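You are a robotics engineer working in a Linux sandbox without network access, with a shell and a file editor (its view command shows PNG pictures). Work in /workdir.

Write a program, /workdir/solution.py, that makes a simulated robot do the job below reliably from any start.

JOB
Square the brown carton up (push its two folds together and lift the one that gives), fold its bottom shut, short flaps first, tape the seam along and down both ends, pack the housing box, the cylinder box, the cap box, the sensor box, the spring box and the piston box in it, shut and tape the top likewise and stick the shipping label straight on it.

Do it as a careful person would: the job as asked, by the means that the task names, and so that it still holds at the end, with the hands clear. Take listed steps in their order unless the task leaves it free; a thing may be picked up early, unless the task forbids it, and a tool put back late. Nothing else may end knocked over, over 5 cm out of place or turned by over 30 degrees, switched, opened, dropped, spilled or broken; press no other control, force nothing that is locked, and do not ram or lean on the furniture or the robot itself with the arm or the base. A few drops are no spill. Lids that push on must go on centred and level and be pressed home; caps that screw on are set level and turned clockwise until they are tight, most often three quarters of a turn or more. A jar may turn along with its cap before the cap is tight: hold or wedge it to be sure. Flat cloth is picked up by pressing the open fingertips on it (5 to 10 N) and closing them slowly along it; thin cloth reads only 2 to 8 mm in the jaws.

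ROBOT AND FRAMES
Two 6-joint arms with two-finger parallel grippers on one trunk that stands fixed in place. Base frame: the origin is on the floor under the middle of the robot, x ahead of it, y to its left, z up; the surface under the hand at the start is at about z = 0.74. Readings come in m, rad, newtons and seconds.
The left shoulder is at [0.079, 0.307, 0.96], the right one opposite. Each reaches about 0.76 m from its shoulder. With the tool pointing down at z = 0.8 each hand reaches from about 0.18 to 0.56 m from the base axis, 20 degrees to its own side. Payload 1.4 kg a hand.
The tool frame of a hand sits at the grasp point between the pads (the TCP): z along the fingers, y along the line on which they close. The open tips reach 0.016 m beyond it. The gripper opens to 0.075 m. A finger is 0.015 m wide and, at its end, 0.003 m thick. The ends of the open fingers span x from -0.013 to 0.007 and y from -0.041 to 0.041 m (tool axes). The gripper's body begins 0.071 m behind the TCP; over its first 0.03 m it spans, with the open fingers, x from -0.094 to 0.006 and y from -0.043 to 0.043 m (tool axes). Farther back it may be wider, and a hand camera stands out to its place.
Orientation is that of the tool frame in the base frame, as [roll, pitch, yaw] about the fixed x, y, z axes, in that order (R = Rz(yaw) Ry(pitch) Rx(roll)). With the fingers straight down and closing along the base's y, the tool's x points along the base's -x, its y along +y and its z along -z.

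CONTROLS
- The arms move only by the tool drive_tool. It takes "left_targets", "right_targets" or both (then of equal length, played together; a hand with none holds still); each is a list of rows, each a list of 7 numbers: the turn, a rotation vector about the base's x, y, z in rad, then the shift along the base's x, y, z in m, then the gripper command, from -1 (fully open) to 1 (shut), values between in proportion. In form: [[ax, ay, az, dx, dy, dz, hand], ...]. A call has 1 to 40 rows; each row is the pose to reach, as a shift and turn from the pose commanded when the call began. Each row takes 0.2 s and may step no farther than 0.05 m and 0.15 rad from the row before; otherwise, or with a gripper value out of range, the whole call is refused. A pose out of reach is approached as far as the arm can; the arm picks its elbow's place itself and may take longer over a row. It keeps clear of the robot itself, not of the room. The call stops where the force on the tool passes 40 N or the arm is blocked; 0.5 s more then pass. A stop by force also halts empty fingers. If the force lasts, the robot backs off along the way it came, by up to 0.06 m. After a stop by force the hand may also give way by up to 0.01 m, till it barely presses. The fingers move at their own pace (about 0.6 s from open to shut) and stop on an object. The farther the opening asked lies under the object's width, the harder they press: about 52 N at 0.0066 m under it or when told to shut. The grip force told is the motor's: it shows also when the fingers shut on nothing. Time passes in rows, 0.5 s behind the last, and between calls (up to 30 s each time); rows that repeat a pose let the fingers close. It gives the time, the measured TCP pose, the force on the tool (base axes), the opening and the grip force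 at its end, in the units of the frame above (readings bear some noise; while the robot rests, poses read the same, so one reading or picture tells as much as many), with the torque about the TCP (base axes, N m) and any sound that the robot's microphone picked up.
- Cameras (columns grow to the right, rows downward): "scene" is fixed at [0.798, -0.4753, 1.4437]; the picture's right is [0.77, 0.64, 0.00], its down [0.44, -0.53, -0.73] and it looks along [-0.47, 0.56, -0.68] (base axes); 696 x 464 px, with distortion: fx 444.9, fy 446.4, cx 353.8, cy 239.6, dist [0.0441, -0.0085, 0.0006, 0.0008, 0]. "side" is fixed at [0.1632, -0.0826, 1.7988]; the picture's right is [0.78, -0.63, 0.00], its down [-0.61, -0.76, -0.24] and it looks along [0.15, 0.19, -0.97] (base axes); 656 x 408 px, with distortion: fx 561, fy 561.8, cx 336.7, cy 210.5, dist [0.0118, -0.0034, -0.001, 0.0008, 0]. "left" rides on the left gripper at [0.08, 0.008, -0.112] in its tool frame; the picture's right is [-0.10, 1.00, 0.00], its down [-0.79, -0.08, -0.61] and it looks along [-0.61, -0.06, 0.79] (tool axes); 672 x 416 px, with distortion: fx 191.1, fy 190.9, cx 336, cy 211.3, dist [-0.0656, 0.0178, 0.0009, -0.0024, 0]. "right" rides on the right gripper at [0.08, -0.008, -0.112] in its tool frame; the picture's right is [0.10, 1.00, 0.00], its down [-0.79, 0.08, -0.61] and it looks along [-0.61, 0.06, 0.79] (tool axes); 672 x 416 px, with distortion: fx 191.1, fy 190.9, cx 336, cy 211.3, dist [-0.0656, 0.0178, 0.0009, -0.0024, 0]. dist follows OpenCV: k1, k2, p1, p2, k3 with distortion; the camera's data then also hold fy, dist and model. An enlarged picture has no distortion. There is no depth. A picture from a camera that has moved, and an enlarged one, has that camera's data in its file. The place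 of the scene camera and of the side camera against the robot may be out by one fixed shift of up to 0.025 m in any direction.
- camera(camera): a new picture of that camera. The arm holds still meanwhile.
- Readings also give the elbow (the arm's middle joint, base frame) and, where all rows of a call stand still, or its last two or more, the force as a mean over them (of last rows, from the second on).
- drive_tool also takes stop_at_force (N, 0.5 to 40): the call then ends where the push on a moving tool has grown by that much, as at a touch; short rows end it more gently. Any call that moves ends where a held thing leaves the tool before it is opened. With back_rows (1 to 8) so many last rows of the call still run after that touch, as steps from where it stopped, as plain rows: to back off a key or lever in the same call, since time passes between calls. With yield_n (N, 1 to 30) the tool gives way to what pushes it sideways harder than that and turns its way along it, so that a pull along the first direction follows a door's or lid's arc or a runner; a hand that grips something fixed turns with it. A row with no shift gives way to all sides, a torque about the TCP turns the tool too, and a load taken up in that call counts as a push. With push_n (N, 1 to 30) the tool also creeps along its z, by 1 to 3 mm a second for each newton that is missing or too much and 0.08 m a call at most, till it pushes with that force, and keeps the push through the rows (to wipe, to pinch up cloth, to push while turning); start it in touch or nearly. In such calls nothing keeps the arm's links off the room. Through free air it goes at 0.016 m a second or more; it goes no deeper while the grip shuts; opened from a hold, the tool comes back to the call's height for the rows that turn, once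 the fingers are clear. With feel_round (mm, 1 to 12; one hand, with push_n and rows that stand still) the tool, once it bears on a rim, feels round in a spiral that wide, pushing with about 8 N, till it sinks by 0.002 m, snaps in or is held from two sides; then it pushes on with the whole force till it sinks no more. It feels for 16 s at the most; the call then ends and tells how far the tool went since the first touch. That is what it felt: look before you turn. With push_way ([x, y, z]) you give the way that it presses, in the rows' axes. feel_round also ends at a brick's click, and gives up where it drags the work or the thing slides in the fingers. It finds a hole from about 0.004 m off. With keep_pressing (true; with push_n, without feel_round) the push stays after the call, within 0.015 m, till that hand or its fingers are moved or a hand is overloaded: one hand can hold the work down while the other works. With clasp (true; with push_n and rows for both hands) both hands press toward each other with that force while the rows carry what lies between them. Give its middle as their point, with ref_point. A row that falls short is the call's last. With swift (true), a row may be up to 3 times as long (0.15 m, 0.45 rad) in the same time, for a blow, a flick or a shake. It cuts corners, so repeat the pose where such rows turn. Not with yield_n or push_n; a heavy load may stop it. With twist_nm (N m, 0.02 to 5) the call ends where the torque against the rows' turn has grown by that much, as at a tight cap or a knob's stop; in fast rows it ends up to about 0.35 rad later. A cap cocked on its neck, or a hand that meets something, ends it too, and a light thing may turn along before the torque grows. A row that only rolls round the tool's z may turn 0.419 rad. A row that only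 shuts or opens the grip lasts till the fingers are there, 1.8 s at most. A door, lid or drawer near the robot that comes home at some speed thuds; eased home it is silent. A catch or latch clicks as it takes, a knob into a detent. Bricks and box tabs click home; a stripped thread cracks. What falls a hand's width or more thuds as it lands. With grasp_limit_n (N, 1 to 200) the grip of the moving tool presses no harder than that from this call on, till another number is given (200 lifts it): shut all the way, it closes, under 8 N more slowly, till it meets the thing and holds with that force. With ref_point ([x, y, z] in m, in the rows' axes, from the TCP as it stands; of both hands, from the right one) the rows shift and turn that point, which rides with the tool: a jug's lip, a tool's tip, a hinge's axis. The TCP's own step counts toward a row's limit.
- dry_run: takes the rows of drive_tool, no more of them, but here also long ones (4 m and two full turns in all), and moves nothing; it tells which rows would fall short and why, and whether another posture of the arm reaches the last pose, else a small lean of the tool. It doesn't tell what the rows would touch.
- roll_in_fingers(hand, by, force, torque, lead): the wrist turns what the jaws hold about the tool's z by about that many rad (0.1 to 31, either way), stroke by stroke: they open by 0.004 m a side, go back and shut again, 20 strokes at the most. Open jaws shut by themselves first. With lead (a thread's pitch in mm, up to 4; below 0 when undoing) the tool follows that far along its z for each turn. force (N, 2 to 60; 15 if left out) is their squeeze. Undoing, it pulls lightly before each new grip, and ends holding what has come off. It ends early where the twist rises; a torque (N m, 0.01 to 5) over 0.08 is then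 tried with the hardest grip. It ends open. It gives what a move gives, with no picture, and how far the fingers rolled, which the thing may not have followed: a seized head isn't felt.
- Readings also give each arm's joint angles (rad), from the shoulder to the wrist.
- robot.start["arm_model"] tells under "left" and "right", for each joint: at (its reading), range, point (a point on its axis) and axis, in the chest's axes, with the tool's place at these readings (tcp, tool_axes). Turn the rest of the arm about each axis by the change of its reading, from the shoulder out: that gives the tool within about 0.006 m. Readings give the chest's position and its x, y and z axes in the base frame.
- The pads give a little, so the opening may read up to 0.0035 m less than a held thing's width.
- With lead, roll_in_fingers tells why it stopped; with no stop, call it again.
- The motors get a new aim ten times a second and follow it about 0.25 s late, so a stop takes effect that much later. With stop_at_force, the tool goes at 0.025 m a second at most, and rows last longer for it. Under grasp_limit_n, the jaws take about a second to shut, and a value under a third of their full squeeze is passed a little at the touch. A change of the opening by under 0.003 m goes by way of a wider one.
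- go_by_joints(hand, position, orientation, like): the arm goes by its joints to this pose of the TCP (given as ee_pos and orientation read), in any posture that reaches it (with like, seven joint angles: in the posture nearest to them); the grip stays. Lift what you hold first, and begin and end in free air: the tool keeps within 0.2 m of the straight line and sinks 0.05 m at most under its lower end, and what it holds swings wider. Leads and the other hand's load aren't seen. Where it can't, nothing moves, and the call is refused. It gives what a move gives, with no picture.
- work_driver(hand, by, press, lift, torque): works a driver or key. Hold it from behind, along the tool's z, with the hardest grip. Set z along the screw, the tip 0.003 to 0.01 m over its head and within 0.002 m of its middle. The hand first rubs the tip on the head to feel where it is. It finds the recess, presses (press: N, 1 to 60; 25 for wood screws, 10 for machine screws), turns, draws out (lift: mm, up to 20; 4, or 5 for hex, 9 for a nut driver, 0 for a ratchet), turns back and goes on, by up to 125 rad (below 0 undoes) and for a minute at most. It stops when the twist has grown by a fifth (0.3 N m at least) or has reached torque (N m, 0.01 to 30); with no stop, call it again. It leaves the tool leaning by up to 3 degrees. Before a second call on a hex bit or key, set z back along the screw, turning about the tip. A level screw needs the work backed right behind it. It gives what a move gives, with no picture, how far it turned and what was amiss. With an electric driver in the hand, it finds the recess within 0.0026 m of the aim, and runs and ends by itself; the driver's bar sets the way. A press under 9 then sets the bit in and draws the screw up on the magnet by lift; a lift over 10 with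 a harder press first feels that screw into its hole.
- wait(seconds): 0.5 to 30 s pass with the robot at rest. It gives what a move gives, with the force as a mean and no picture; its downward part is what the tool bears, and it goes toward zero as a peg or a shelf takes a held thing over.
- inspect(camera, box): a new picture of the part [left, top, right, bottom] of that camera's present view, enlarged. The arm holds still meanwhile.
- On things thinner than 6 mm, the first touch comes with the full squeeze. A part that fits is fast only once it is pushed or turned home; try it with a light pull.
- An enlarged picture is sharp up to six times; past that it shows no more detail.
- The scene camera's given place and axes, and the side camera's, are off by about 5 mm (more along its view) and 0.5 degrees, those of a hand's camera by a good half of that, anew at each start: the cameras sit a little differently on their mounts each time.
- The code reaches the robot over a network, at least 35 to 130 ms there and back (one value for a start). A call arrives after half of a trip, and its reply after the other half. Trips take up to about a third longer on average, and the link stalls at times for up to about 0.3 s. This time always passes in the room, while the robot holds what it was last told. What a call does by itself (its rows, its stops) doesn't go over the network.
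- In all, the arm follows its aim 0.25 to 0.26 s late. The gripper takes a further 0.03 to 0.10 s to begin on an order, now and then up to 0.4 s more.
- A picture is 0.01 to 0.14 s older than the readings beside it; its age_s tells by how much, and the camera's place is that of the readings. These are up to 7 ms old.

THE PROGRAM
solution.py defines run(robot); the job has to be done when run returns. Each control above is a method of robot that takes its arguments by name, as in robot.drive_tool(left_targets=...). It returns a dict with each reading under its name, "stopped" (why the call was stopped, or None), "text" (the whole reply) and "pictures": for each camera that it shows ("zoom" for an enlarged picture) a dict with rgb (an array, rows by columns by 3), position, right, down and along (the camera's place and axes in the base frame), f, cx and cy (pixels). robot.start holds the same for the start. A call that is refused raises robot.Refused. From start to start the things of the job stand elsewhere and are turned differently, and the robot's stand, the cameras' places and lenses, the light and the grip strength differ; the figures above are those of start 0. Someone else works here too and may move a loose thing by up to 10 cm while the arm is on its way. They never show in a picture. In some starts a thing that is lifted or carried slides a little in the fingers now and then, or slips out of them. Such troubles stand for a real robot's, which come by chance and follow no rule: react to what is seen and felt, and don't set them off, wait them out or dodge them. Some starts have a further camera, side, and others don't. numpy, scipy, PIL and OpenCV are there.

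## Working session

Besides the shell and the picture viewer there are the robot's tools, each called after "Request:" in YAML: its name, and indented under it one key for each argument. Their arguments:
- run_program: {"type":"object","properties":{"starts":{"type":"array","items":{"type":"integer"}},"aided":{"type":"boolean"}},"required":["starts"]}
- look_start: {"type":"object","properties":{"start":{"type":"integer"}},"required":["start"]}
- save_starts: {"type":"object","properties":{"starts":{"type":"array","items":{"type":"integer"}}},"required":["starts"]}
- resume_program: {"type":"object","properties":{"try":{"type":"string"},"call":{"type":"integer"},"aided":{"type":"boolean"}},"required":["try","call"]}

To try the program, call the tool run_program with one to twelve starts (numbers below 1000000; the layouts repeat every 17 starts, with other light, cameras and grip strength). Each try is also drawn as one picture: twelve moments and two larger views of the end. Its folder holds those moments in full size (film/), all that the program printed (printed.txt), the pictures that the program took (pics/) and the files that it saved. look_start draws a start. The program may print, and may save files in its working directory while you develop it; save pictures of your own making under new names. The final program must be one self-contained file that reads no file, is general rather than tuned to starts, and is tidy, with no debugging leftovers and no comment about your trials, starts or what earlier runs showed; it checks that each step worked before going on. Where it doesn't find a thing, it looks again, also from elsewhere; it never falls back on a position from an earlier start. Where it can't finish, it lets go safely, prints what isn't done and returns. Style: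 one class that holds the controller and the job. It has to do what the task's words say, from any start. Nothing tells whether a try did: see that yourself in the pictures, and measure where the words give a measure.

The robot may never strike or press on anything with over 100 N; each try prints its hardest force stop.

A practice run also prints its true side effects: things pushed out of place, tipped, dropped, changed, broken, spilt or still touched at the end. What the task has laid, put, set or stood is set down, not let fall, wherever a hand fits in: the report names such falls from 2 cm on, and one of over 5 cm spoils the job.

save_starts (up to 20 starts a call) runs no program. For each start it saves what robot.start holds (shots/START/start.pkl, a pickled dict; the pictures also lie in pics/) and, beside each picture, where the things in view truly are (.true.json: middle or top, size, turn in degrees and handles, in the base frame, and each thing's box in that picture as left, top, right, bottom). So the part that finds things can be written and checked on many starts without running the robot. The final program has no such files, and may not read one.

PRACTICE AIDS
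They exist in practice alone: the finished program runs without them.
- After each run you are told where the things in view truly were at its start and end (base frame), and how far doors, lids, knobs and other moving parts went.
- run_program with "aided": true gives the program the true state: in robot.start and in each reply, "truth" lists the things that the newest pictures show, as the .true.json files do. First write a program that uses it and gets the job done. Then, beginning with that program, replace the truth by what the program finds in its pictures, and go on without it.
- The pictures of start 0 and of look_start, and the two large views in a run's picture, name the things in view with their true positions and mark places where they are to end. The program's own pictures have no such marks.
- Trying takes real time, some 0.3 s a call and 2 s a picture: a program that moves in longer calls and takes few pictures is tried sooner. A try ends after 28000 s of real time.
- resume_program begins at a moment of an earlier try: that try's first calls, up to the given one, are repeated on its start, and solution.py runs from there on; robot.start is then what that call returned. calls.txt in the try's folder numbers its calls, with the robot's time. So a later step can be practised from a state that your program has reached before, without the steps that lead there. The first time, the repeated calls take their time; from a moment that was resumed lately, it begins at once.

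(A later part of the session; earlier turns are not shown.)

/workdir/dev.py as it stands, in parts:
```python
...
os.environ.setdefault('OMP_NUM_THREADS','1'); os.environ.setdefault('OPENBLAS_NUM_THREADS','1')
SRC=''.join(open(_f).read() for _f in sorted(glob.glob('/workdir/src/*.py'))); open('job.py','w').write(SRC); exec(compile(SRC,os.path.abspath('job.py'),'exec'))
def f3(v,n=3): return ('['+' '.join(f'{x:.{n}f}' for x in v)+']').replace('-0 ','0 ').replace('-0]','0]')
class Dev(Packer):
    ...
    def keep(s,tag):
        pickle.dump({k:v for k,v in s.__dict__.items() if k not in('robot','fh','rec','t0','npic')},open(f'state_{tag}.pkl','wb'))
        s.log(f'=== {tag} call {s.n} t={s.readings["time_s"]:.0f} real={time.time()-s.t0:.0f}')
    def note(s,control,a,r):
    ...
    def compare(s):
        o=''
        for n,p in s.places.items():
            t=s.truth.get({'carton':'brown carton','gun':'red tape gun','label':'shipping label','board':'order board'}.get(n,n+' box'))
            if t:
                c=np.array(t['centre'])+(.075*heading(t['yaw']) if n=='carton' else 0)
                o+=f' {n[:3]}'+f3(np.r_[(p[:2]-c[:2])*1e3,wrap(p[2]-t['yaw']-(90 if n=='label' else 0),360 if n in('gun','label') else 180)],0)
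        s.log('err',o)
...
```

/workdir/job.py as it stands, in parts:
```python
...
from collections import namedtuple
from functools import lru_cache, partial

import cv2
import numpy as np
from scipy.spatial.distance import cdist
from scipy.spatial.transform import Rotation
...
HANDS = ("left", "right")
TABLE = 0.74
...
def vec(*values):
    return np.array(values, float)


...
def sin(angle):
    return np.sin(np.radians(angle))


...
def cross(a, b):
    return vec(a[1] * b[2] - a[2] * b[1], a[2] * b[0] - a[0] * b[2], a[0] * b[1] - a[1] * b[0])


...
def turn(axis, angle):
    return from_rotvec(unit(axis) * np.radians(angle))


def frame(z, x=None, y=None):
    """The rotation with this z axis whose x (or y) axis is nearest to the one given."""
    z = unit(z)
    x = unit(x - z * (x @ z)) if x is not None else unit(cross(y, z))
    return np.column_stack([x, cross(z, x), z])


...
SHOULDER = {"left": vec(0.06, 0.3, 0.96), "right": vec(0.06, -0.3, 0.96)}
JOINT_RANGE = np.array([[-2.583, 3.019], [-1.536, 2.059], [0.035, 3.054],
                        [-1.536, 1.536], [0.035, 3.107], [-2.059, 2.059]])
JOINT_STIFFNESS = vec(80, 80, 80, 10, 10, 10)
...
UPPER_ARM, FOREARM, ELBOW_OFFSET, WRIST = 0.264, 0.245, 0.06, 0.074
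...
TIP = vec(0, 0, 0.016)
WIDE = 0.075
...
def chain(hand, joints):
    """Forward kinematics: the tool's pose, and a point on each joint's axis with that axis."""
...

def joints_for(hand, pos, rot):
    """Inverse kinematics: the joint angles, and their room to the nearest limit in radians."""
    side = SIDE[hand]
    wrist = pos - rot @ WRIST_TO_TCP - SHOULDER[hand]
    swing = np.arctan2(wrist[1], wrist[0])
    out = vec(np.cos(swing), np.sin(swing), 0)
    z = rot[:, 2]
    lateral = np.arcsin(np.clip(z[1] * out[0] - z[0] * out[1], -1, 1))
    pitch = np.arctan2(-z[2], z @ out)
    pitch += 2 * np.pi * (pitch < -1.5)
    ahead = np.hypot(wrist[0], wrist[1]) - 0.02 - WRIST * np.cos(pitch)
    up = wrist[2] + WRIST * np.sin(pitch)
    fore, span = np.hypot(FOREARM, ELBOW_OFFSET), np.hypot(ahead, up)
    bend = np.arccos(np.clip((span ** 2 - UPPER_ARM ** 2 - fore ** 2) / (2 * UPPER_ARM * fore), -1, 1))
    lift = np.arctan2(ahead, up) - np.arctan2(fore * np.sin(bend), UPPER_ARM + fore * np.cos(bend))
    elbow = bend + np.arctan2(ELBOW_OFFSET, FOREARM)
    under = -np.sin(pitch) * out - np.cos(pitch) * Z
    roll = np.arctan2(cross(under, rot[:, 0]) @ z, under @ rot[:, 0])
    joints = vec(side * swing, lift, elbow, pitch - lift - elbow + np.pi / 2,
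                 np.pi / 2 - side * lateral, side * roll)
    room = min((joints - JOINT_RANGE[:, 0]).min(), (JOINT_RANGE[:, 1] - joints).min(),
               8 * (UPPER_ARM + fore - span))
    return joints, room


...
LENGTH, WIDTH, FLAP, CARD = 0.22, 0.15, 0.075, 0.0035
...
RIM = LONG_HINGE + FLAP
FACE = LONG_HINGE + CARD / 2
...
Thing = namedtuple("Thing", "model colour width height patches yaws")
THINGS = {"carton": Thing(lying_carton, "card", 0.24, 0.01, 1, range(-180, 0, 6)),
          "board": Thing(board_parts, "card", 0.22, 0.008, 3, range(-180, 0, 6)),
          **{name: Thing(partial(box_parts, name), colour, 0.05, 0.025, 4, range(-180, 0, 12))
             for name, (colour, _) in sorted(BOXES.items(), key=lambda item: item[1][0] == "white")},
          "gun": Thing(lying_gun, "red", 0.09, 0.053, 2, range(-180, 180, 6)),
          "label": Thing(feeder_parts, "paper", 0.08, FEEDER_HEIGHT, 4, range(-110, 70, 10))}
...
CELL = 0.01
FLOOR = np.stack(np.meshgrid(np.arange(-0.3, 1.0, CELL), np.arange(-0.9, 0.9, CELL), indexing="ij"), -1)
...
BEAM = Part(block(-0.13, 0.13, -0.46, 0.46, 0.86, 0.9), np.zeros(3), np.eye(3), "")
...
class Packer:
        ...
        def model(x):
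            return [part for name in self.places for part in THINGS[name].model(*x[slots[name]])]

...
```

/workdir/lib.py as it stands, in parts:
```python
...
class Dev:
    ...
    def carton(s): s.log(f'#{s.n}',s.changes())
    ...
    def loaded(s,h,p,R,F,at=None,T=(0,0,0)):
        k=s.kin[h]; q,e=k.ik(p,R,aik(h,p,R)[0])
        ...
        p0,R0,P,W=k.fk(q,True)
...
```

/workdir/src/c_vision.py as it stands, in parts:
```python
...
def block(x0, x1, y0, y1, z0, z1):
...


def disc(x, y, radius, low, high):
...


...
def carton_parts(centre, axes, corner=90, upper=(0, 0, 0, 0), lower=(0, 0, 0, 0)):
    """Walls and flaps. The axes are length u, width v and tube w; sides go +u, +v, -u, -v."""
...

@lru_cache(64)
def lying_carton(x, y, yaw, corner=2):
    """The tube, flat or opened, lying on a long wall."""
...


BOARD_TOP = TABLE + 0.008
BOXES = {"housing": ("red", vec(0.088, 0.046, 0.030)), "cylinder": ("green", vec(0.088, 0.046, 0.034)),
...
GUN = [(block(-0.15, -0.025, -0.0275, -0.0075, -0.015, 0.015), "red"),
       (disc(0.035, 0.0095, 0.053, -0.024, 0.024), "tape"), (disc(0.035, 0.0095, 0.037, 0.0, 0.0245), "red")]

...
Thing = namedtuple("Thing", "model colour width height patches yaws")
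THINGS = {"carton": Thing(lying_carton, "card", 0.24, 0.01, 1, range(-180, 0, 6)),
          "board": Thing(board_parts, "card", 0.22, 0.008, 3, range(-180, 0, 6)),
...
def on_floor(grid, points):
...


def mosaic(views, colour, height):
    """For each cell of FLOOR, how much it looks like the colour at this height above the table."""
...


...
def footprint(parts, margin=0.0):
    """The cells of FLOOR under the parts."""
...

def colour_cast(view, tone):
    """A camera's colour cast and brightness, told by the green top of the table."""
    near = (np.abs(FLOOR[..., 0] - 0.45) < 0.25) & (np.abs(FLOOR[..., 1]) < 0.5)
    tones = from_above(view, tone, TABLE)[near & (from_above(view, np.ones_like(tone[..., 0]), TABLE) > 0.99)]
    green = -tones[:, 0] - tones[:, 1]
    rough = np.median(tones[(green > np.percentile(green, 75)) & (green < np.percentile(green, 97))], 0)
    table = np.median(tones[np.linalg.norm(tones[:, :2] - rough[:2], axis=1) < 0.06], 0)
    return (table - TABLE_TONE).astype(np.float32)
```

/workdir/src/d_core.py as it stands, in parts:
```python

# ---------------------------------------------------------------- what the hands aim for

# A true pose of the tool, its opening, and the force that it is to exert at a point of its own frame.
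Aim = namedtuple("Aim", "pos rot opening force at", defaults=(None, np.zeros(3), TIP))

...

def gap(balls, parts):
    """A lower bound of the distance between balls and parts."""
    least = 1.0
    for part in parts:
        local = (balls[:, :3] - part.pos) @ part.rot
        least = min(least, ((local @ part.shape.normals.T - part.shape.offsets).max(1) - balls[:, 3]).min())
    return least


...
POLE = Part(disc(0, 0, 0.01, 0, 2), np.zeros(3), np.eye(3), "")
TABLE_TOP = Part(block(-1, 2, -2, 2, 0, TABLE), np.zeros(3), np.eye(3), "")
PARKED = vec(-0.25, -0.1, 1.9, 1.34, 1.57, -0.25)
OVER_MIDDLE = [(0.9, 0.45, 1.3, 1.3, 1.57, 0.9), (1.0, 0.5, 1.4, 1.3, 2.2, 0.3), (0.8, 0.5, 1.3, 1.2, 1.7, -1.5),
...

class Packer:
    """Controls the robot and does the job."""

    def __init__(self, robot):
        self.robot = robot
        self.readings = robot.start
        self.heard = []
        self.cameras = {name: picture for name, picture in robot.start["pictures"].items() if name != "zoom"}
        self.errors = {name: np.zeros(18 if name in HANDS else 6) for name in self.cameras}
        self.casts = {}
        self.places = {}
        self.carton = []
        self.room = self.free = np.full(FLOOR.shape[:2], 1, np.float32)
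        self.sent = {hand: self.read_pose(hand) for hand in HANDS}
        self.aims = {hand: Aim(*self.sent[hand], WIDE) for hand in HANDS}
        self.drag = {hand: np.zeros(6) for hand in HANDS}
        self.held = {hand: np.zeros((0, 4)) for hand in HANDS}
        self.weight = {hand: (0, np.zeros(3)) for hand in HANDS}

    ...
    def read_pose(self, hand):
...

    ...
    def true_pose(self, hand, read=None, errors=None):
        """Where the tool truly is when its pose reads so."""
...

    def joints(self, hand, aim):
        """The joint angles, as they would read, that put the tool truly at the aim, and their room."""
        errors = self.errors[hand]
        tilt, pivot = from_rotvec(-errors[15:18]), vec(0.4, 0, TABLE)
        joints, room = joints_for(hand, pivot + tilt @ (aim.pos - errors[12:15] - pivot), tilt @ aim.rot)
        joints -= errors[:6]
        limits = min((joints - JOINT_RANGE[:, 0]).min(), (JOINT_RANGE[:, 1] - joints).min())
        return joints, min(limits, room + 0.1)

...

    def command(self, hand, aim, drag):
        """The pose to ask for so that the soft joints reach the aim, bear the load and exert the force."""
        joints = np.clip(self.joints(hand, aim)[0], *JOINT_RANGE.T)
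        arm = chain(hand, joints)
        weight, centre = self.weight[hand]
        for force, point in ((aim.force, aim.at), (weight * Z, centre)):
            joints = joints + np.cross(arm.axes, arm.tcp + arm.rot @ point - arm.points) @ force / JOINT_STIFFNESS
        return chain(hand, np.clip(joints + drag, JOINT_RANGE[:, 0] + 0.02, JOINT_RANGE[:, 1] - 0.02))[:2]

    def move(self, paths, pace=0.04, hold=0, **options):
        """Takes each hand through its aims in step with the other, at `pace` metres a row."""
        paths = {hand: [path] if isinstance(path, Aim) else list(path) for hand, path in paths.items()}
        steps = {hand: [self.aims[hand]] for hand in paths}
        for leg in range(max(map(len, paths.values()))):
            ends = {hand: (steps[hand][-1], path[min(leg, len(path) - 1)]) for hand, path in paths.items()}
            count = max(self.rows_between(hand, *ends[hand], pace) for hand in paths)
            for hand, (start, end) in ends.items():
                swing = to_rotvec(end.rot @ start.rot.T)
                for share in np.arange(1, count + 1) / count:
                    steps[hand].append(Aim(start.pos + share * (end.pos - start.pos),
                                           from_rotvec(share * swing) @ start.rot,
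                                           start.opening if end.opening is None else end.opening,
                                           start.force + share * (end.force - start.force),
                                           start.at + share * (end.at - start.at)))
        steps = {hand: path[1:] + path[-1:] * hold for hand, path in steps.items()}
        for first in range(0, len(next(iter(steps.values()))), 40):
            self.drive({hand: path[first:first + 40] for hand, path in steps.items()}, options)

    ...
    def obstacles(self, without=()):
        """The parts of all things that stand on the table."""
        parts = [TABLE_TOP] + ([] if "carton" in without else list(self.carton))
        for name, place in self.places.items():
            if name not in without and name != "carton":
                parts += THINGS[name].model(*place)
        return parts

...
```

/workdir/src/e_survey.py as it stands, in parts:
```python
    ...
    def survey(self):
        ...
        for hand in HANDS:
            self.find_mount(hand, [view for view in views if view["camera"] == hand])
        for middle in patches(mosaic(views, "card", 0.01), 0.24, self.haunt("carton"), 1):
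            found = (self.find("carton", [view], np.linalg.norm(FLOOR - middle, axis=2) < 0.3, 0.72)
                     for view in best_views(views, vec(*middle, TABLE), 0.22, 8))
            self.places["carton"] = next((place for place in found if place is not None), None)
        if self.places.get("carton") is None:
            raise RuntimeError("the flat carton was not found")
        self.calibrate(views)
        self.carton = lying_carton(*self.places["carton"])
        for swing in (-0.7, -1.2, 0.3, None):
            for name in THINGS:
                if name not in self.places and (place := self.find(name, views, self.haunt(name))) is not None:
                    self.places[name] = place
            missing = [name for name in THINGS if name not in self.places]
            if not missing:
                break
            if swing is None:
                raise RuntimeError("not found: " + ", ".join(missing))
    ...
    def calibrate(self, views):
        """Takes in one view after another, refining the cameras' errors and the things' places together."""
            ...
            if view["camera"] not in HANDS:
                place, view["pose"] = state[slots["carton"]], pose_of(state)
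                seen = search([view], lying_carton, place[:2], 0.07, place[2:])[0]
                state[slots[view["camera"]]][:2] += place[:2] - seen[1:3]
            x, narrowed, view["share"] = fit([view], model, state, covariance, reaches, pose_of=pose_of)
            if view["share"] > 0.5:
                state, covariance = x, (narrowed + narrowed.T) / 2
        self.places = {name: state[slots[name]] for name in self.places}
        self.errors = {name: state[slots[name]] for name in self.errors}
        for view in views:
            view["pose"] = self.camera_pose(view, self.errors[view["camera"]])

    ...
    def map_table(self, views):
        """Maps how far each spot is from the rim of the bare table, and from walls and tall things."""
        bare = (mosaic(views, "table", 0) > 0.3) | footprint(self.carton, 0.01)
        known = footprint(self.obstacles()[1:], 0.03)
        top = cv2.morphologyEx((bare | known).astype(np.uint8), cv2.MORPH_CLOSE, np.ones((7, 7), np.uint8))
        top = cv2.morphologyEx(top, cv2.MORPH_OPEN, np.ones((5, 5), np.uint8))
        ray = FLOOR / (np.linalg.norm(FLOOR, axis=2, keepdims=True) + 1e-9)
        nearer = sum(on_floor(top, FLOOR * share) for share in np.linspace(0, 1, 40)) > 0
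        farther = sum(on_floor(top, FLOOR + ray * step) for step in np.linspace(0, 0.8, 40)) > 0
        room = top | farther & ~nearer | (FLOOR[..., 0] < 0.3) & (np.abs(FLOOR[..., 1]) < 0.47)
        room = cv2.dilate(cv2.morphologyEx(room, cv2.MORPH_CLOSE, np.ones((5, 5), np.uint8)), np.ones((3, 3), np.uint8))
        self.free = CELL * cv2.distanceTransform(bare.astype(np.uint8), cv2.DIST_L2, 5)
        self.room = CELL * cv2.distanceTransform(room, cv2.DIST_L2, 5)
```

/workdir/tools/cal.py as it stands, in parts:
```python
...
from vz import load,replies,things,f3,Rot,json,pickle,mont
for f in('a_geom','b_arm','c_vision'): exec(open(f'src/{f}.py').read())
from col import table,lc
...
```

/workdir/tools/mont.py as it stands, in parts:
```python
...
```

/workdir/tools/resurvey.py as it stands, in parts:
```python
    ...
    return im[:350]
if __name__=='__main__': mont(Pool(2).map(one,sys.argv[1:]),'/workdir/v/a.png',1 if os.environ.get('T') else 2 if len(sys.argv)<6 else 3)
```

```bash
cd /workdir; for s in 0 1 3 4 5 6 7 9 12 13 14 16; do echo "-- $s"; grep -v '^#' runs/048_start$s/log.txt | tail -3 | cut -c1-220; done
cat > tools/maps.py <<'E'
import sys; sys.path.insert(0,'/workdir')
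from dev import *
def load(run,tag='survey'):
    d=Dev.__new__(Dev); d.__dict__.update(pickle.load(open(f'/workdir/runs/{run}/state_{tag}.pkl','rb'))); d.log=print; return d
RUNS={**{s:f'048_start{s}' for s in(0,1,3,4,5,6,7,9,12,13,14,16)},2:'047_start2',10:'047_start10',15:'047_start15',8:'047_start161'}
K=3
def px(p): return tuple(np.round([(.75-p[1])*100*K,(.85-p[0])*100*K]).astype(int).tolist())
def draw(d):
    g=np.stack(np.meshgrid(.85-np.arange(95*K)/100/K,.75-np.arange(155*K)/100/K,indexing='ij'),-1)
    im=np.zeros(g.shape[:2]+(3,),np.uint8); im[on_floor(d.room,g)>.005]=90; im[on_floor(d.free,g)>.005]=(120,190,120)
    for n,p in d.places.items(): poly(im,THINGS[n].model(*p),(0,0,200) if n!='carton' else (0,100,160))
    poly(im,[BEAM],(255,255,255))
    for h in HANDS: cv2.circle(im,px(SHOULDER[h]),int(47*K),(255,0,0))
    return im
def poly(im,parts,col):
    for part in parts: cv2.polylines(im,[cv2.convexHull(np.array([px(q) for q in part.shape.starts@part.rot.T+part.pos]))],True,col)
def sheet(ims,cols=4,out='/workdir/v/a.png'):
    ims=list(ims)+[0*ims[0]]*(-len(ims)%cols); cv2.imwrite(out,np.vstack([np.hstack(ims[i:i+cols]) for i in range(0,len(ims),cols)]))
if __name__=='__main__':
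    ims=[]
    for s in sorted(RUNS):
        try: im=draw(load(RUNS[s]))
        except Exception as e: print(s,repr(e)); continue
        cv2.putText(im,str(s),(5,20),0,.7,(255,255,255),2); ims.append(im)
    sheet(ims)
E
python tools/maps.py
```

```text
-- 0
err  car[2 6 0] boa[1 11 0] hou[0 8 0] cyl[1 7 0] cap[0 7 0] spr[0 4 0] pis[0 6 0] sen[0 6 0] gun[6 8 0] lab[4 8 0]
=== survey call 45 t=125 real=143
-- 1
err  car[4 -2 0] boa[8 3 0] hou[6 -1 -1] cyl[6 0 -1] cap[7 1 -1] spr[7 2 1] pis[7 3 -1] sen[7 2 -1] gun[2 -1 0] lab[0 -3 0]
=== survey call 45 t=126 real=144
-- 3
err  car[-1 1 1] boa[-1 6 1] hou[-1 4 -1] cyl[-1 2 -1] cap[-1 3 0] spr[-2 2 0] pis[-2 2 1] sen[-1 2 -2] gun[0 3 1] lab[-2 2 0]
=== survey call 44 t=127 real=143
-- 4
err  car[-2 1 -1] boa[0 5 0] hou[1 3 0] cyl[1 1 0] cap[1 3 0] spr[0 2 0] pis[-1 2 0] sen[0 2 0] gun[-3 2 0] lab[-5 3 -1]
=== survey call 45 t=129 real=141
-- 5
err  car[3 0 0] boa[4 4 1] hou[3 3 0] cyl[3 1 0] cap[3 3 0] spr[3 1 -1] pis[3 1 1] sen[3 2 0] gun[3 1 0] lab[1 1 0]
=== survey call 45 t=128 real=144
-- 6
err  car[-2 -4 0] boa[2 1 0] hou[3 0 0] cyl[2 -2 0] cap[2 0 0] spr[-2 -2 5] pis[1 -1 1] sen[2 -1 0] gun[-3 -3 0] lab[-3 -3 0]
=== survey call 45 t=130 real=146
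-- 7
err  car[-18 -4 0] boa[-16 -1 1] hou[-18 -1 0] cyl[-18 -2 0] cap[-18 -1 0] spr[-20 -2 2] pis[-19 -3 0] sen[-18 -2 0] gun[-16 -3 0] lab[-18 -1 0]
=== survey call 45 t=129 real=134
-- 9
err  car[0 -2 0] boa[4 3 0] hou[3 1 -1] cyl[3 0 -1] cap[2 2 0] spr[1 -1 1] pis[2 -1 0] sen[3 -1 -2] gun[3 -3 0] lab[1 0 0]
=== survey call 45 t=126 real=152
-- 12
err  car[-5 5 0] boa[-4 10 0] hou[-7 6 1] cyl[-6 7 1] cap[-6 6 0] spr[-7 4 1] pis[-6 6 0] sen[-6 7 0] gun[-2 5 0] lab[-4 6 0]
=== survey call 45 t=127 real=149
-- 13
err  car[-6 0 1] boa[-6 4 1] hou[-6 3 -1] cyl[-5 2 -1] cap[-6 3 0] spr[-8 1 1] pis[-6 1 0] sen[-5 2 0] gun[-7 0 0] lab[-8 1 0]
=== survey call 45 t=125 real=132
-- 14
err  car[15 1 1] boa[16 6 1] hou[14 2 0] cyl[14 4 0] cap[14 3 0] spr[15 2 1] pis[15 5 1] sen[14 4 1] gun[15 1 0] lab[13 2 0]
=== survey call 45 t=129 real=133
-- 16
err  car[-14 1 0] boa[-17 6 1] hou[-16 2 1] cyl[-18 4 1] cap[-15 2 0] spr[-16 2 0] pis[-16 4 0] sen[-16 6 0] gun[-11 2 0] lab[-13 3 0]
=== survey call 45 t=127 real=133
```

View /workdir/v/a.png

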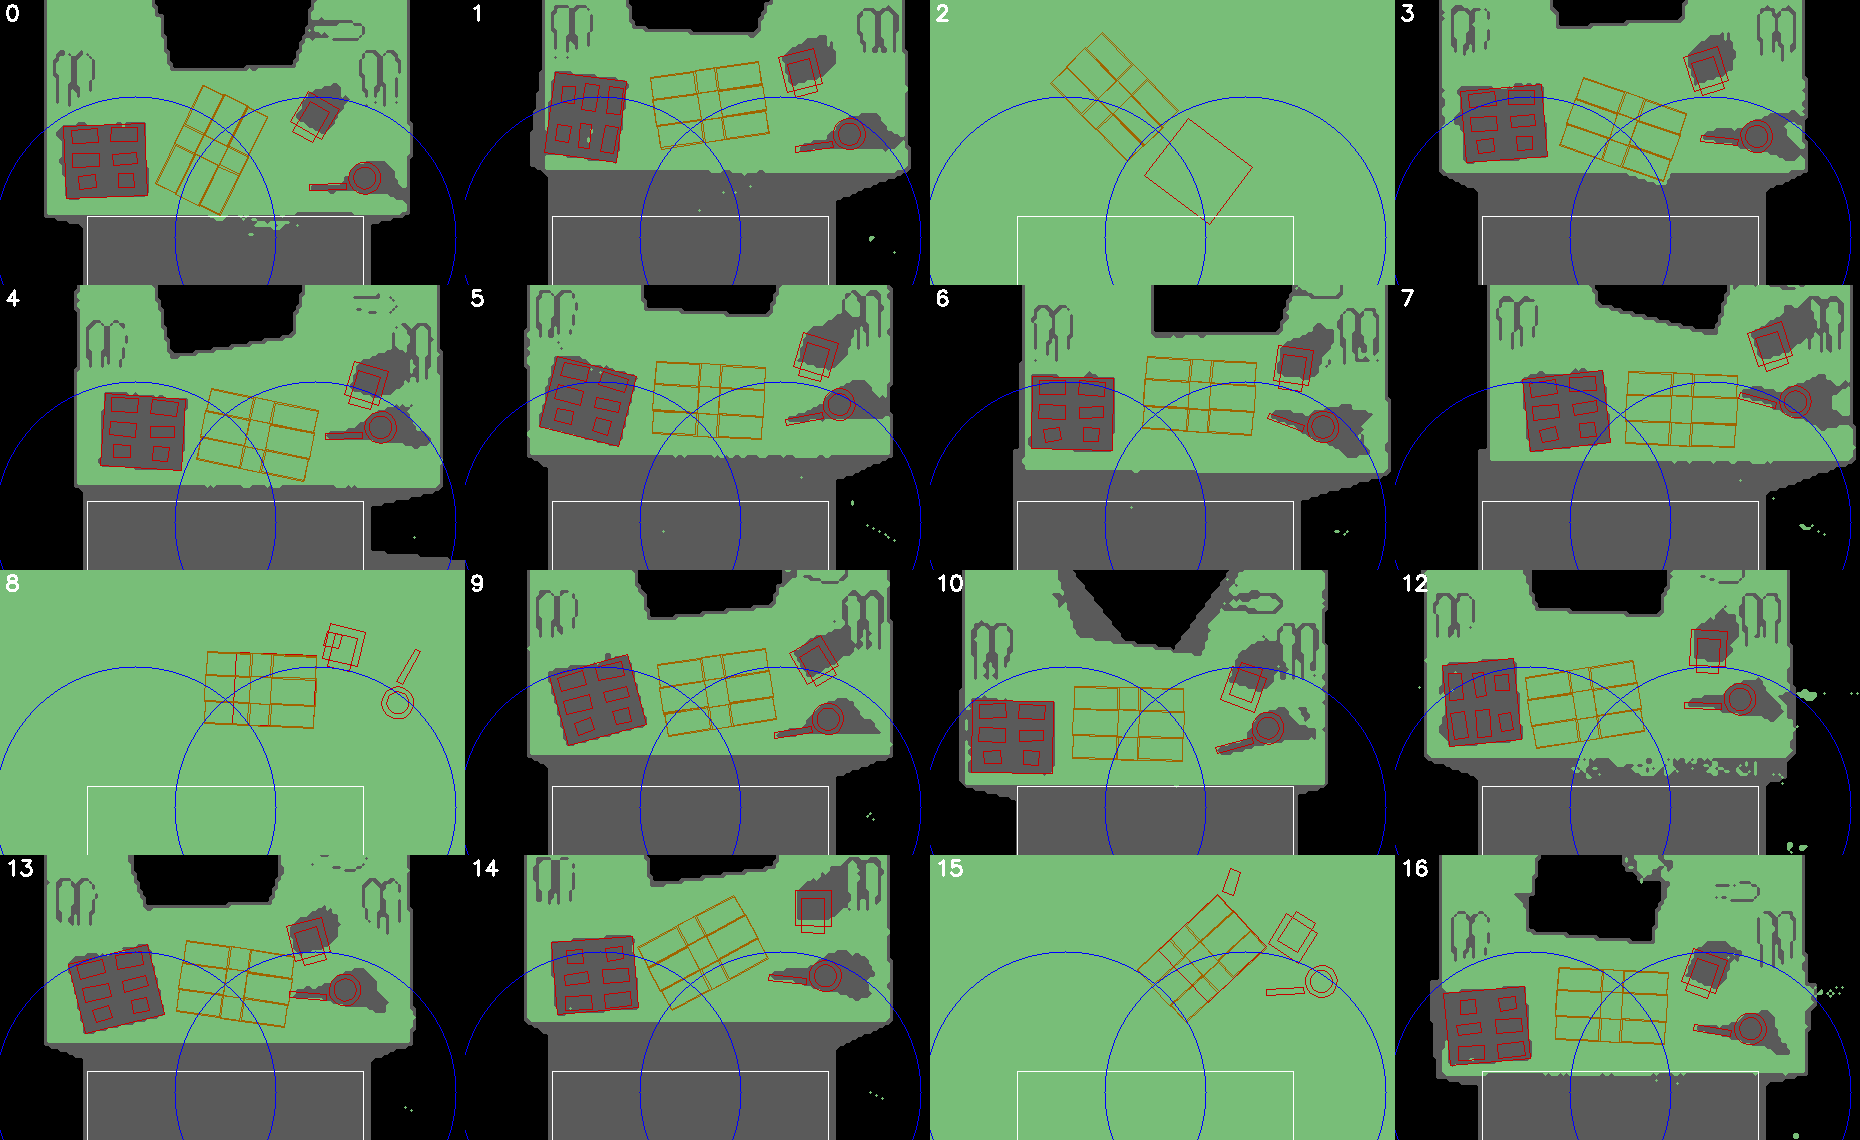

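```bash
cd /workdir
cat tools/resurvey.py | head -20; cut -c1-170 runs/008_start10/log.txt; cut -c1-170 runs/009_start10/log.txt | head -8
```

```text
import sys; sys.path.insert(0,'/workdir'); sys.path.insert(0,'/workdir/tools')
from dev import *
from mont import mont
from multiprocessing import Pool
class D(Dev):
    def travel(s,*a): pass
    def look(s,c):
        if len(s.V)>=20: return s.V[0]
        for n,k,a,r in s.robot.it:
            if 'left_ee_pos' in r: s.readings=r
            s.note(k,a,r)
            if k=='camera': v=s.develop(c,r['pictures'][c]); s.V.append(v); return v
def one(run):
    run=os.path.abspath(run); os.makedirs(f'/tmp/m{os.getpid()}',exist_ok=True); cwd=os.getcwd(); os.chdir(f'/tmp/m{os.getpid()}'); t=time.time()
    d=D(Replay(run)); d.V=[]
    try: d.survey()
    except Exception as e: d.log(repr(e) if isinstance(e,(RuntimeError,AttributeError)) else traceback.format_exc()[-300:])
    d.compare(); print(run[-14:],round(time.time()-t),open('log.txt').read().strip(),'\n   ',''.join(str(min(9,int(v.get('share',0)*10))) for v in d.V),f3(d.errors['left'][6:9]*1e3,0),f3(d.errors['right'][6:9]*1e3,0)); os.chdir(cwd)
    if os.environ.get('T'): return np.hstack([crop(v,d.obstacles()[1:],p,.09) for n in os.environ['T'].split() for p in [vec(*d.places[n][:2],.77)] for v in best_views(d.V,p,.05,2)])
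    w=sum(from_above(v,v['free'],TABLE) for v in d.V); im=sum(from_above(v,v['rgb']*v['free'][...,None],TABLE) for v in d.V)/(w[...,None]+1e-3)
#1  L[344 304 774] e[0 2 0] F[-1 1 2] R[337 -117 777] e[0 0 2] F[0 0 2] 
#2  L[346 291 752] e[2 8 2] F[1 6 4] R[336 -101 756] e[-1 -4 2] F[-1 0 2] 
#4 F6 L[346 289 752] e[6 13 4] F[0 5 5] R[338 -95 758] e[-6 -21 -10] F[1 -5 -1] carton[343 171 742]y-91t0
#5 F12 L[346 287 752] e[13 33 -6] F[2 10 4] R[338 -94 759] e[-12 -46 -24] F[1 -9 0] 
#6 F18 L[346 286 752] e[20 51 -17] F[1 16 5] R[338 -92 760] e[-16 -70 -42] F[2 -15 0] 
#7 F24 L[345 284 752] e[27 68 -29] F[1 22 5] R[338 -90 761] e[-18 -93 -62] F[6 -20 -2] 
#8 F30 L[346 283 753] e[33 84 -43] F[0 26 4] R[338 -89 763] e[-16 -113 -84] F[2 -26 0] carton[343 171 743]y-91t0
#9 
#10  L[344 309 780] e[-3 -2 -1] F[0 -1 -2] R[336 -121 784] e[0 1 -3] F[3 1 -1] carton[342 170 742]y-91t0
#11  L[347 308 774] e[3 2 0] F[-3 -1 2] R[339 -113 775] e[2 4 2] F[-4 0 2] 
#12  L[348 293 752] e[4 7 2] F[1 2 1] R[336 -99 760] e[-1 -2 2] F[-1 -1 0] carton[342 171 742]y-91t0
#14 F6 L[348 291 751] e[6 13 4] F[-3 3 7] R[336 -95 761] e[-4 -17 -11] F[1 -5 -1] carton[342 173 742]y-91t0
#15 F12 L[348 290 752] e[14 33 -5] F[2 10 5] R[336 -94 762] e[-8 -35 -24] F[1 -10 1] 
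#16 F18 L[348 288 752] e[21 52 -17] F[-1 15 5] R[336 -93 763] e[-10 -55 -42] F[0 -16 1] carton[342 174 742]y-91t0
#17 F24 L[348 287 753] e[28 70 -29] F[2 22 3] R[336 -91 764] e[-9 -71 -61] F[-2 -22 0] lw=2.3
#18 F30 L[347 286 753] e[33 86 -43] F[2 28 3] R[336 -89 767] e[-6 -85 -78] F[0 -27 -3] carton[343 175 742]y-92t0 kw=177 lw=3.1
#19 
#20  L[348 311 780] e[-1 -2 -2] F[-1 -1 -2] R[335 -117 789] e[-1 2 -1] F[6 0 -2] carton[343 174 742]y-92t0 kw=178 lw=2
#21  L[348 307 776] e[0 0 1] F[0 1 2] R[334 -105 778] e[1 2 2] F[-2 -4 2] 
#22  L[350 296 754] e[3 9 3] F[2 4 2] R[334 -88 757] e[0 -1 2] F[1 0 0] carton[343 177 742]y-92t0
#24 F6 L[350 296 753] e[8 19 4] F[0 6 6] R[335 -83 758] e[-10 -27 -10] F[-2 -8 0] carton[343 181 742]y-91t0
#25 F12 L[349 294 754] e[14 41 -4] F[0 13 5] R[335 -81 759] e[-19 -57 -24] F[1 -10 -2] 
#26 F18 L[349 292 754] e[21 62 -13] F[1 18 8] R[336 -79 759] e[-26 -87 -45] F[-5 -18 0] carton[342 181 742]y-91t0
#27 F24 L[350 291 754] e[28 81 -24] F[5 26 3] R[336 -78 761] e[-29 -114 -67] F[3 -20 -1] carton[343 181 742]y-91t0
#28 F30 L[350 302 754] e[0 0 0] F[-1 1 0] R[328 -95 761] e[0 0 0] F[-1 -2 0] carton[342 181 742]y-92t0
   !! ['stopped in row 4 (right hand): the arm was blocked (hand on something outside); the commanded pose is now the measured one']
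#29 
#30  L[348 305 781] e[-2 -11 -3] F[0 -1 -1] R[344 -87 789] e[11 21 2] F[2 0 -1] carton[343 182 742]y-91t0
#16 t2 L[348 290 752] e[14 36 -6] F[0 11 6] R[334 -94 764] e[-9 -40 -30] F[-2 -13 0] carton[341 174 742]y-92t0 kw=177 lw=2.7
#17 t4 L[348 290 752] e[14 36 -6] F[1 11 5] R[334 -93 770] e[-9 -40 -29] F[0 -11 -1] kw=175 lw=4.9
#18 t6 L[348 290 752] e[14 36 -6] F[0 11 5] R[335 -93 776] e[-8 -40 -29] F[0 -11 -2] carton[341 173 742]y-91t0 kw=173 lw=7.1
#19 t9 L[348 290 752] e[14 36 -6] F[0 11 6] R[335 -92 784] e[-8 -39 -29] F[-2 -12 -2] carton[341 173 742]y-92t0 kw=170 lw=10.1
#20 t12 L[348 290 752] e[14 36 -6] F[1 10 4] R[335 -90 794] e[-8 -39 -27] F[-2 -11 -1] kw=166 lw=13.9
#21 t15 L[348 290 752] e[14 36 -6] F[0 12 5] R[335 -87 802] e[-7 -38 -26] F[-1 -11 0] kw=163 lw=17.3
#22 t20 L[348 290 752] e[14 36 -6] F[1 11 4] R[336 -82 816] e[-7 -37 -25] F[-1 -12 1] kw=157 lw=23
#23 t25 L[348 290 752] e[12 29 -2] F[0 9 6] R[337 -76 830] e[-5 -30 -18] F[-4 -12 1] carton[342 173 742]y-91t0 kw=151 lw=29.2
```

```bash
cd /workdir && python - <<'E'
import re
def sub(f,a,b,n=1):
    s=open(f).read(); assert a in s,(f,a); open(f,'w').write(s.replace(a,b) if n==0 else s.replace(a,b,n))
open('tools/ed.py','w').write('''def sub(f,a,b):
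    f='/workdir/'+(f if f.endswith('.py') else [x for x in __import__('glob').glob('src/*.py',root_dir='/workdir') if f in x][0]); s=open(f).read(); assert s.count(a)==1,(f,a,s.count(a)); open(f,'w').write(s.replace(a,b))
def cut(f,a,b,new=''):
    """replace from a up to (not including) b; b=None: to the end"""
    f='/workdir/'+(f if f.endswith('.py') else [x for x in __import__('glob').glob('src/*.py',root_dir='/workdir') if f in x][0]); s=open(f).read(); assert s.count(a)==1,(f,a,s.count(a)); i=s.index(a); j=s.index(b,i+1) if b else len(s); open(f,'w').write(s[:i]+new+s[j:]); return s[i:j]
''')
E
mv src/d_core.py src/f_core.py; mv src/e_survey.py src/g_survey.py
python - <<'E'
import sys; sys.path.insert(0,'/workdir/tools')
from ed import *
head=cut('f_core','\n# ---------------------------------------------------------------- what the hands aim for','class Packer')
open('/workdir/src/d_aims.py','w').write(head)
sub('d_aims','''def gap(balls, parts):''','''def at_site(site, aim):
    """An aim given in the frame of a site on the table (x, y, yaw), in the base frame."""
    rot = turn(Z, site[2])
    return aim._replace(pos=vec(*site[:2], 0) + rot @ aim.pos, rot=rot @ aim.rot,
                        force=rot @ aim.force, torque=rot @ aim.torque)


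def gap(balls, parts):''')
sub('d_aims','''# A true pose of the tool, its opening, and the force that it is to exert at a point of its own frame.
Aim = namedtuple("Aim", "pos rot opening force at", defaults=(None, np.zeros(3), TIP))''','''# A true pose of the tool, its opening, the force that it exerts at a point of its own frame, and a torque.
Aim = namedtuple("Aim", "pos rot opening force at torque", defaults=(None, np.zeros(3), TIP, np.zeros(3)))''')
sub('d_aims','PARKED = vec(-0.25, -0.1, 1.9, 1.34, 1.57, -0.25)','PARKED = vec(-0.15, -0.1, 1.8, 1.4, 1.57, -1.1)')
sub('d_aims','block(-1, 2, -2, 2, 0, TABLE)','block(-1, 2, -2, 2, 0, TABLE - 0.02)')
cut('f_core','    def command(self','    def move(self','''    def loaded(self, hand, aim):
        """The joint angles to ask for, so that the soft joints bear the load and exert the aim's force."""
        joints = np.clip(self.joints(hand, aim)[0], *JOINT_RANGE.T)
        arm = chain(hand, joints)
        weight, centre = self.weight[hand]
        torques = arm.axes @ aim.torque
        for force, point in ((aim.force, aim.at), (weight * Z, centre)):
            torques += np.cross(arm.axes, arm.tcp + arm.rot @ point - arm.points) @ force
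        return joints + torques / JOINT_STIFFNESS

    def command(self, hand, aim, drag):
        joints = self.loaded(hand, aim) + drag
        return chain(hand, np.clip(joints, JOINT_RANGE[:, 0] + 0.02, JOINT_RANGE[:, 1] - 0.02))[:2]

''')
sub('f_core','''                                           start.force + share * (end.force - start.force),
                                           start.at + share * (end.at - start.at)))''','''                                           *(a + share * (b - a) for a, b in zip(start[3:], end[3:]))))''')
sub('f_core','''        limits = min((joints - JOINT_RANGE[:, 0]).min(), (JOINT_RANGE[:, 1] - joints).min())
        return joints, min(limits, room + 0.1)''','''        return joints, min(joint_room(joints), room + 0.1)''')
sub('b_arm','''    room = min((joints - JOINT_RANGE[:, 0]).min(), (JOINT_RANGE[:, 1] - joints).min(),
               8 * (UPPER_ARM + fore - span))
    return joints, room''','''    return joints, min(joint_room(joints), 8 * (UPPER_ARM + fore - span))''')
sub('b_arm','''def joints_for(''','''def joint_room(joints):
    return min((joints - JOINT_RANGE[:, 0]).min(), (JOINT_RANGE[:, 1] - joints).min())


def joints_for(''')
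sub('f_core','''        self.carton = []
        self.room = self.free = np.full''','''        self.carton = None
        self.room = self.table = np.full''')
sub('f_core','''([] if "carton" in without else list(self.carton))''','''(self.carton.parts() if self.carton and "carton" not in without else [])''')
sub('g_survey','''        self.calibrate(views)
        self.carton = lying_carton(*self.places["carton"])
        for swing''','''        self.calibrate(views)
        for swing''')
sub('g_survey','''        self.carton = lying_carton(*self.places["carton"])
''','')
sub('g_survey','''        self.errors = {name: state''','''        self.carton = Carton(tuple(self.places["carton"]))
        self.errors = {name: state''')
sub('g_survey','''        bare = (mosaic(views, "table", 0) > 0.3) | footprint(self.carton, 0.01)
        known = footprint(self.obstacles()[1:], 0.03)
        top = cv2.morphologyEx((bare | known).astype(np.uint8), cv2.MORPH_CLOSE, np.ones((7, 7), np.uint8))
''','''        bare = cv2.medianBlur((mosaic(views, "table", 0) > 0.3).astype(np.uint8), 5)
        top = cv2.morphologyEx(bare | footprint(self.obstacles()[1:], 0.01), cv2.MORPH_CLOSE, np.ones((13, 13), np.uint8))
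''')
cut('g_survey','        self.free = CELL',None,'''        self.table, self.room = depth_within(top), depth_within(room)
''')
sub('g_survey','from the rim of the bare table','from the rim of the table')
sub('c_vision','''def colour_cast(''','''def depth_within(cells):
    """For each cell of FLOOR, how deep it lies within a region; below zero outside it."""
    return CELL * (cv2.distanceTransform(cells, cv2.DIST_L2, 5) - cv2.distanceTransform(1 - cells, cv2.DIST_L2, 5))


def colour_cast(''')
cut('c_vision','@lru_cache(64)\ndef lying_carton','BOARD_TOP =','''class Carton(NamedTuple):
    """How the carton is: `upper` are the folds of the flaps that face up, or the robot while it lies."""
    site: tuple
    corner: float = 2
    upper: tuple = (0, 0, 0, 0)
    lower: float = 0
    lying: bool = True

    def centre(self):
        height = CARD + WIDTH / 2 * sin(self.corner) if self.lying else FACE if self.lower else RIM
        return vec(*self.site[:2], TABLE + height)

    def parts(self):
        axes = turn(Z, self.site[2]) @ turn(X, 90 * self.lying)
        return carton_parts(self.centre(), axes, self.corner, self.upper, [self.lower] * 4)


@lru_cache(64)
def flat_carton(*site):
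    return Carton(site).parts()


''')
sub('c_vision','Thing(lying_carton,','Thing(flat_carton,')
sub('g_survey','lying_carton','flat_carton')
sub('c_vision','''(disc(0.035, 0.0095, 0.037, 0.0, 0.0245), "red")]''','''(disc(0.035, 0.0095, 0.037, 0.0, 0.0245), "red"),
       (block(0.09, 0.15, -0.06, -0.02, -0.029, 0.027), "")]''')
sub('a_geom','from functools import lru_cache, partial\n','from functools import lru_cache, partial\nfrom typing import NamedTuple\n')
sub('a_geom','from scipy.spatial.distance','from scipy import optimize\nfrom scipy.spatial.distance')
sub('tools/resurvey.py',"    d.compare(); print(","    d.n=d.calls; d.keep('survey'); os.system(f'cp state_survey.pkl {run}/state_re.pkl'); d.compare(); print(")
sub('tools/resurvey.py',"            s.note(k,a,r)\n","            s.note(k,a,r); s.calls=n; s.sent={h:s.read_pose(h) for h in HANDS}\n")
sub('tools/resurvey.py',"    d.n=d.calls;","    d.aims={h:Aim(*d.true_pose(h),WIDE) for h in HANDS}; d.n=d.calls;")
sub('dev.py',"'t0','npic')","'t0','npic','V')")
sub('tools/maps.py',"tag='survey'","tag='re'"); sub('tools/maps.py',"d.free","d.table")
E
(time python tools/resurvey.py runs/048_start* runs/047_start*) 2>&1 | grep -v '^err\|^  ' | cut -c1-150 | tail -30
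```

```text
multiprocessing.pool.RemoteTraceback: 
"""
Traceback (most recent call last):
AttributeError: 'D' object has no attribute 'free'. Did you mean: 'fresh'?
"""

The above exception was the direct cause of the following exception:

Traceback (most recent call last):
AttributeError: 'D' object has no attribute 'free'
uns/048_start0 15 === survey call 45 t=125 real=15
uns/048_start3 15 === survey call 44 t=127 real=15
uns/048_start7 15 === survey call 45 t=129 real=15
ns/047_start10 15 === survey call 44 t=123 real=15
ns/048_start12 15 === survey call 45 t=127 real=15
ns/048_start14 15 === survey call 45 t=129 real=15
uns/048_start5 15 === survey call 45 t=128 real=15
s/047_start161 15 === survey call 45 t=128 real=15

real	1m0.935s
user	1m57.895s
sys	0m0.739s
```

```bash
cd /workdir && python - <<'E'
import sys; sys.path.insert(0,'/workdir/tools')
from ed import *
cut('tools/resurvey.py','    w=sum(',None,'''if __name__=='__main__':
    r=Pool(2).map(one,sys.argv[1:],1)
    if os.environ.get('T'): cv2.imwrite('/workdir/v/a.png',np.vstack(r))
''')
E
(time python tools/resurvey.py runs/048_start* runs/047_start*) 2>&1 | grep -v '^err\|^  ' | cut -c1-150 | grep -v '=== survey' | tail -30; python tools/maps.py
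```

```text
real	1m55.061s
user	3m44.203s
sys	0m0.823s
```

```bash
cd /workdir && python -c "
import cv2; i=cv2.imread('v/a.png'); cv2.imwrite('v/a.png',cv2.resize(i,None,fx=.6,fy=.6,interpolation=cv2.INTER_AREA))"
```

```text
(no output)
```

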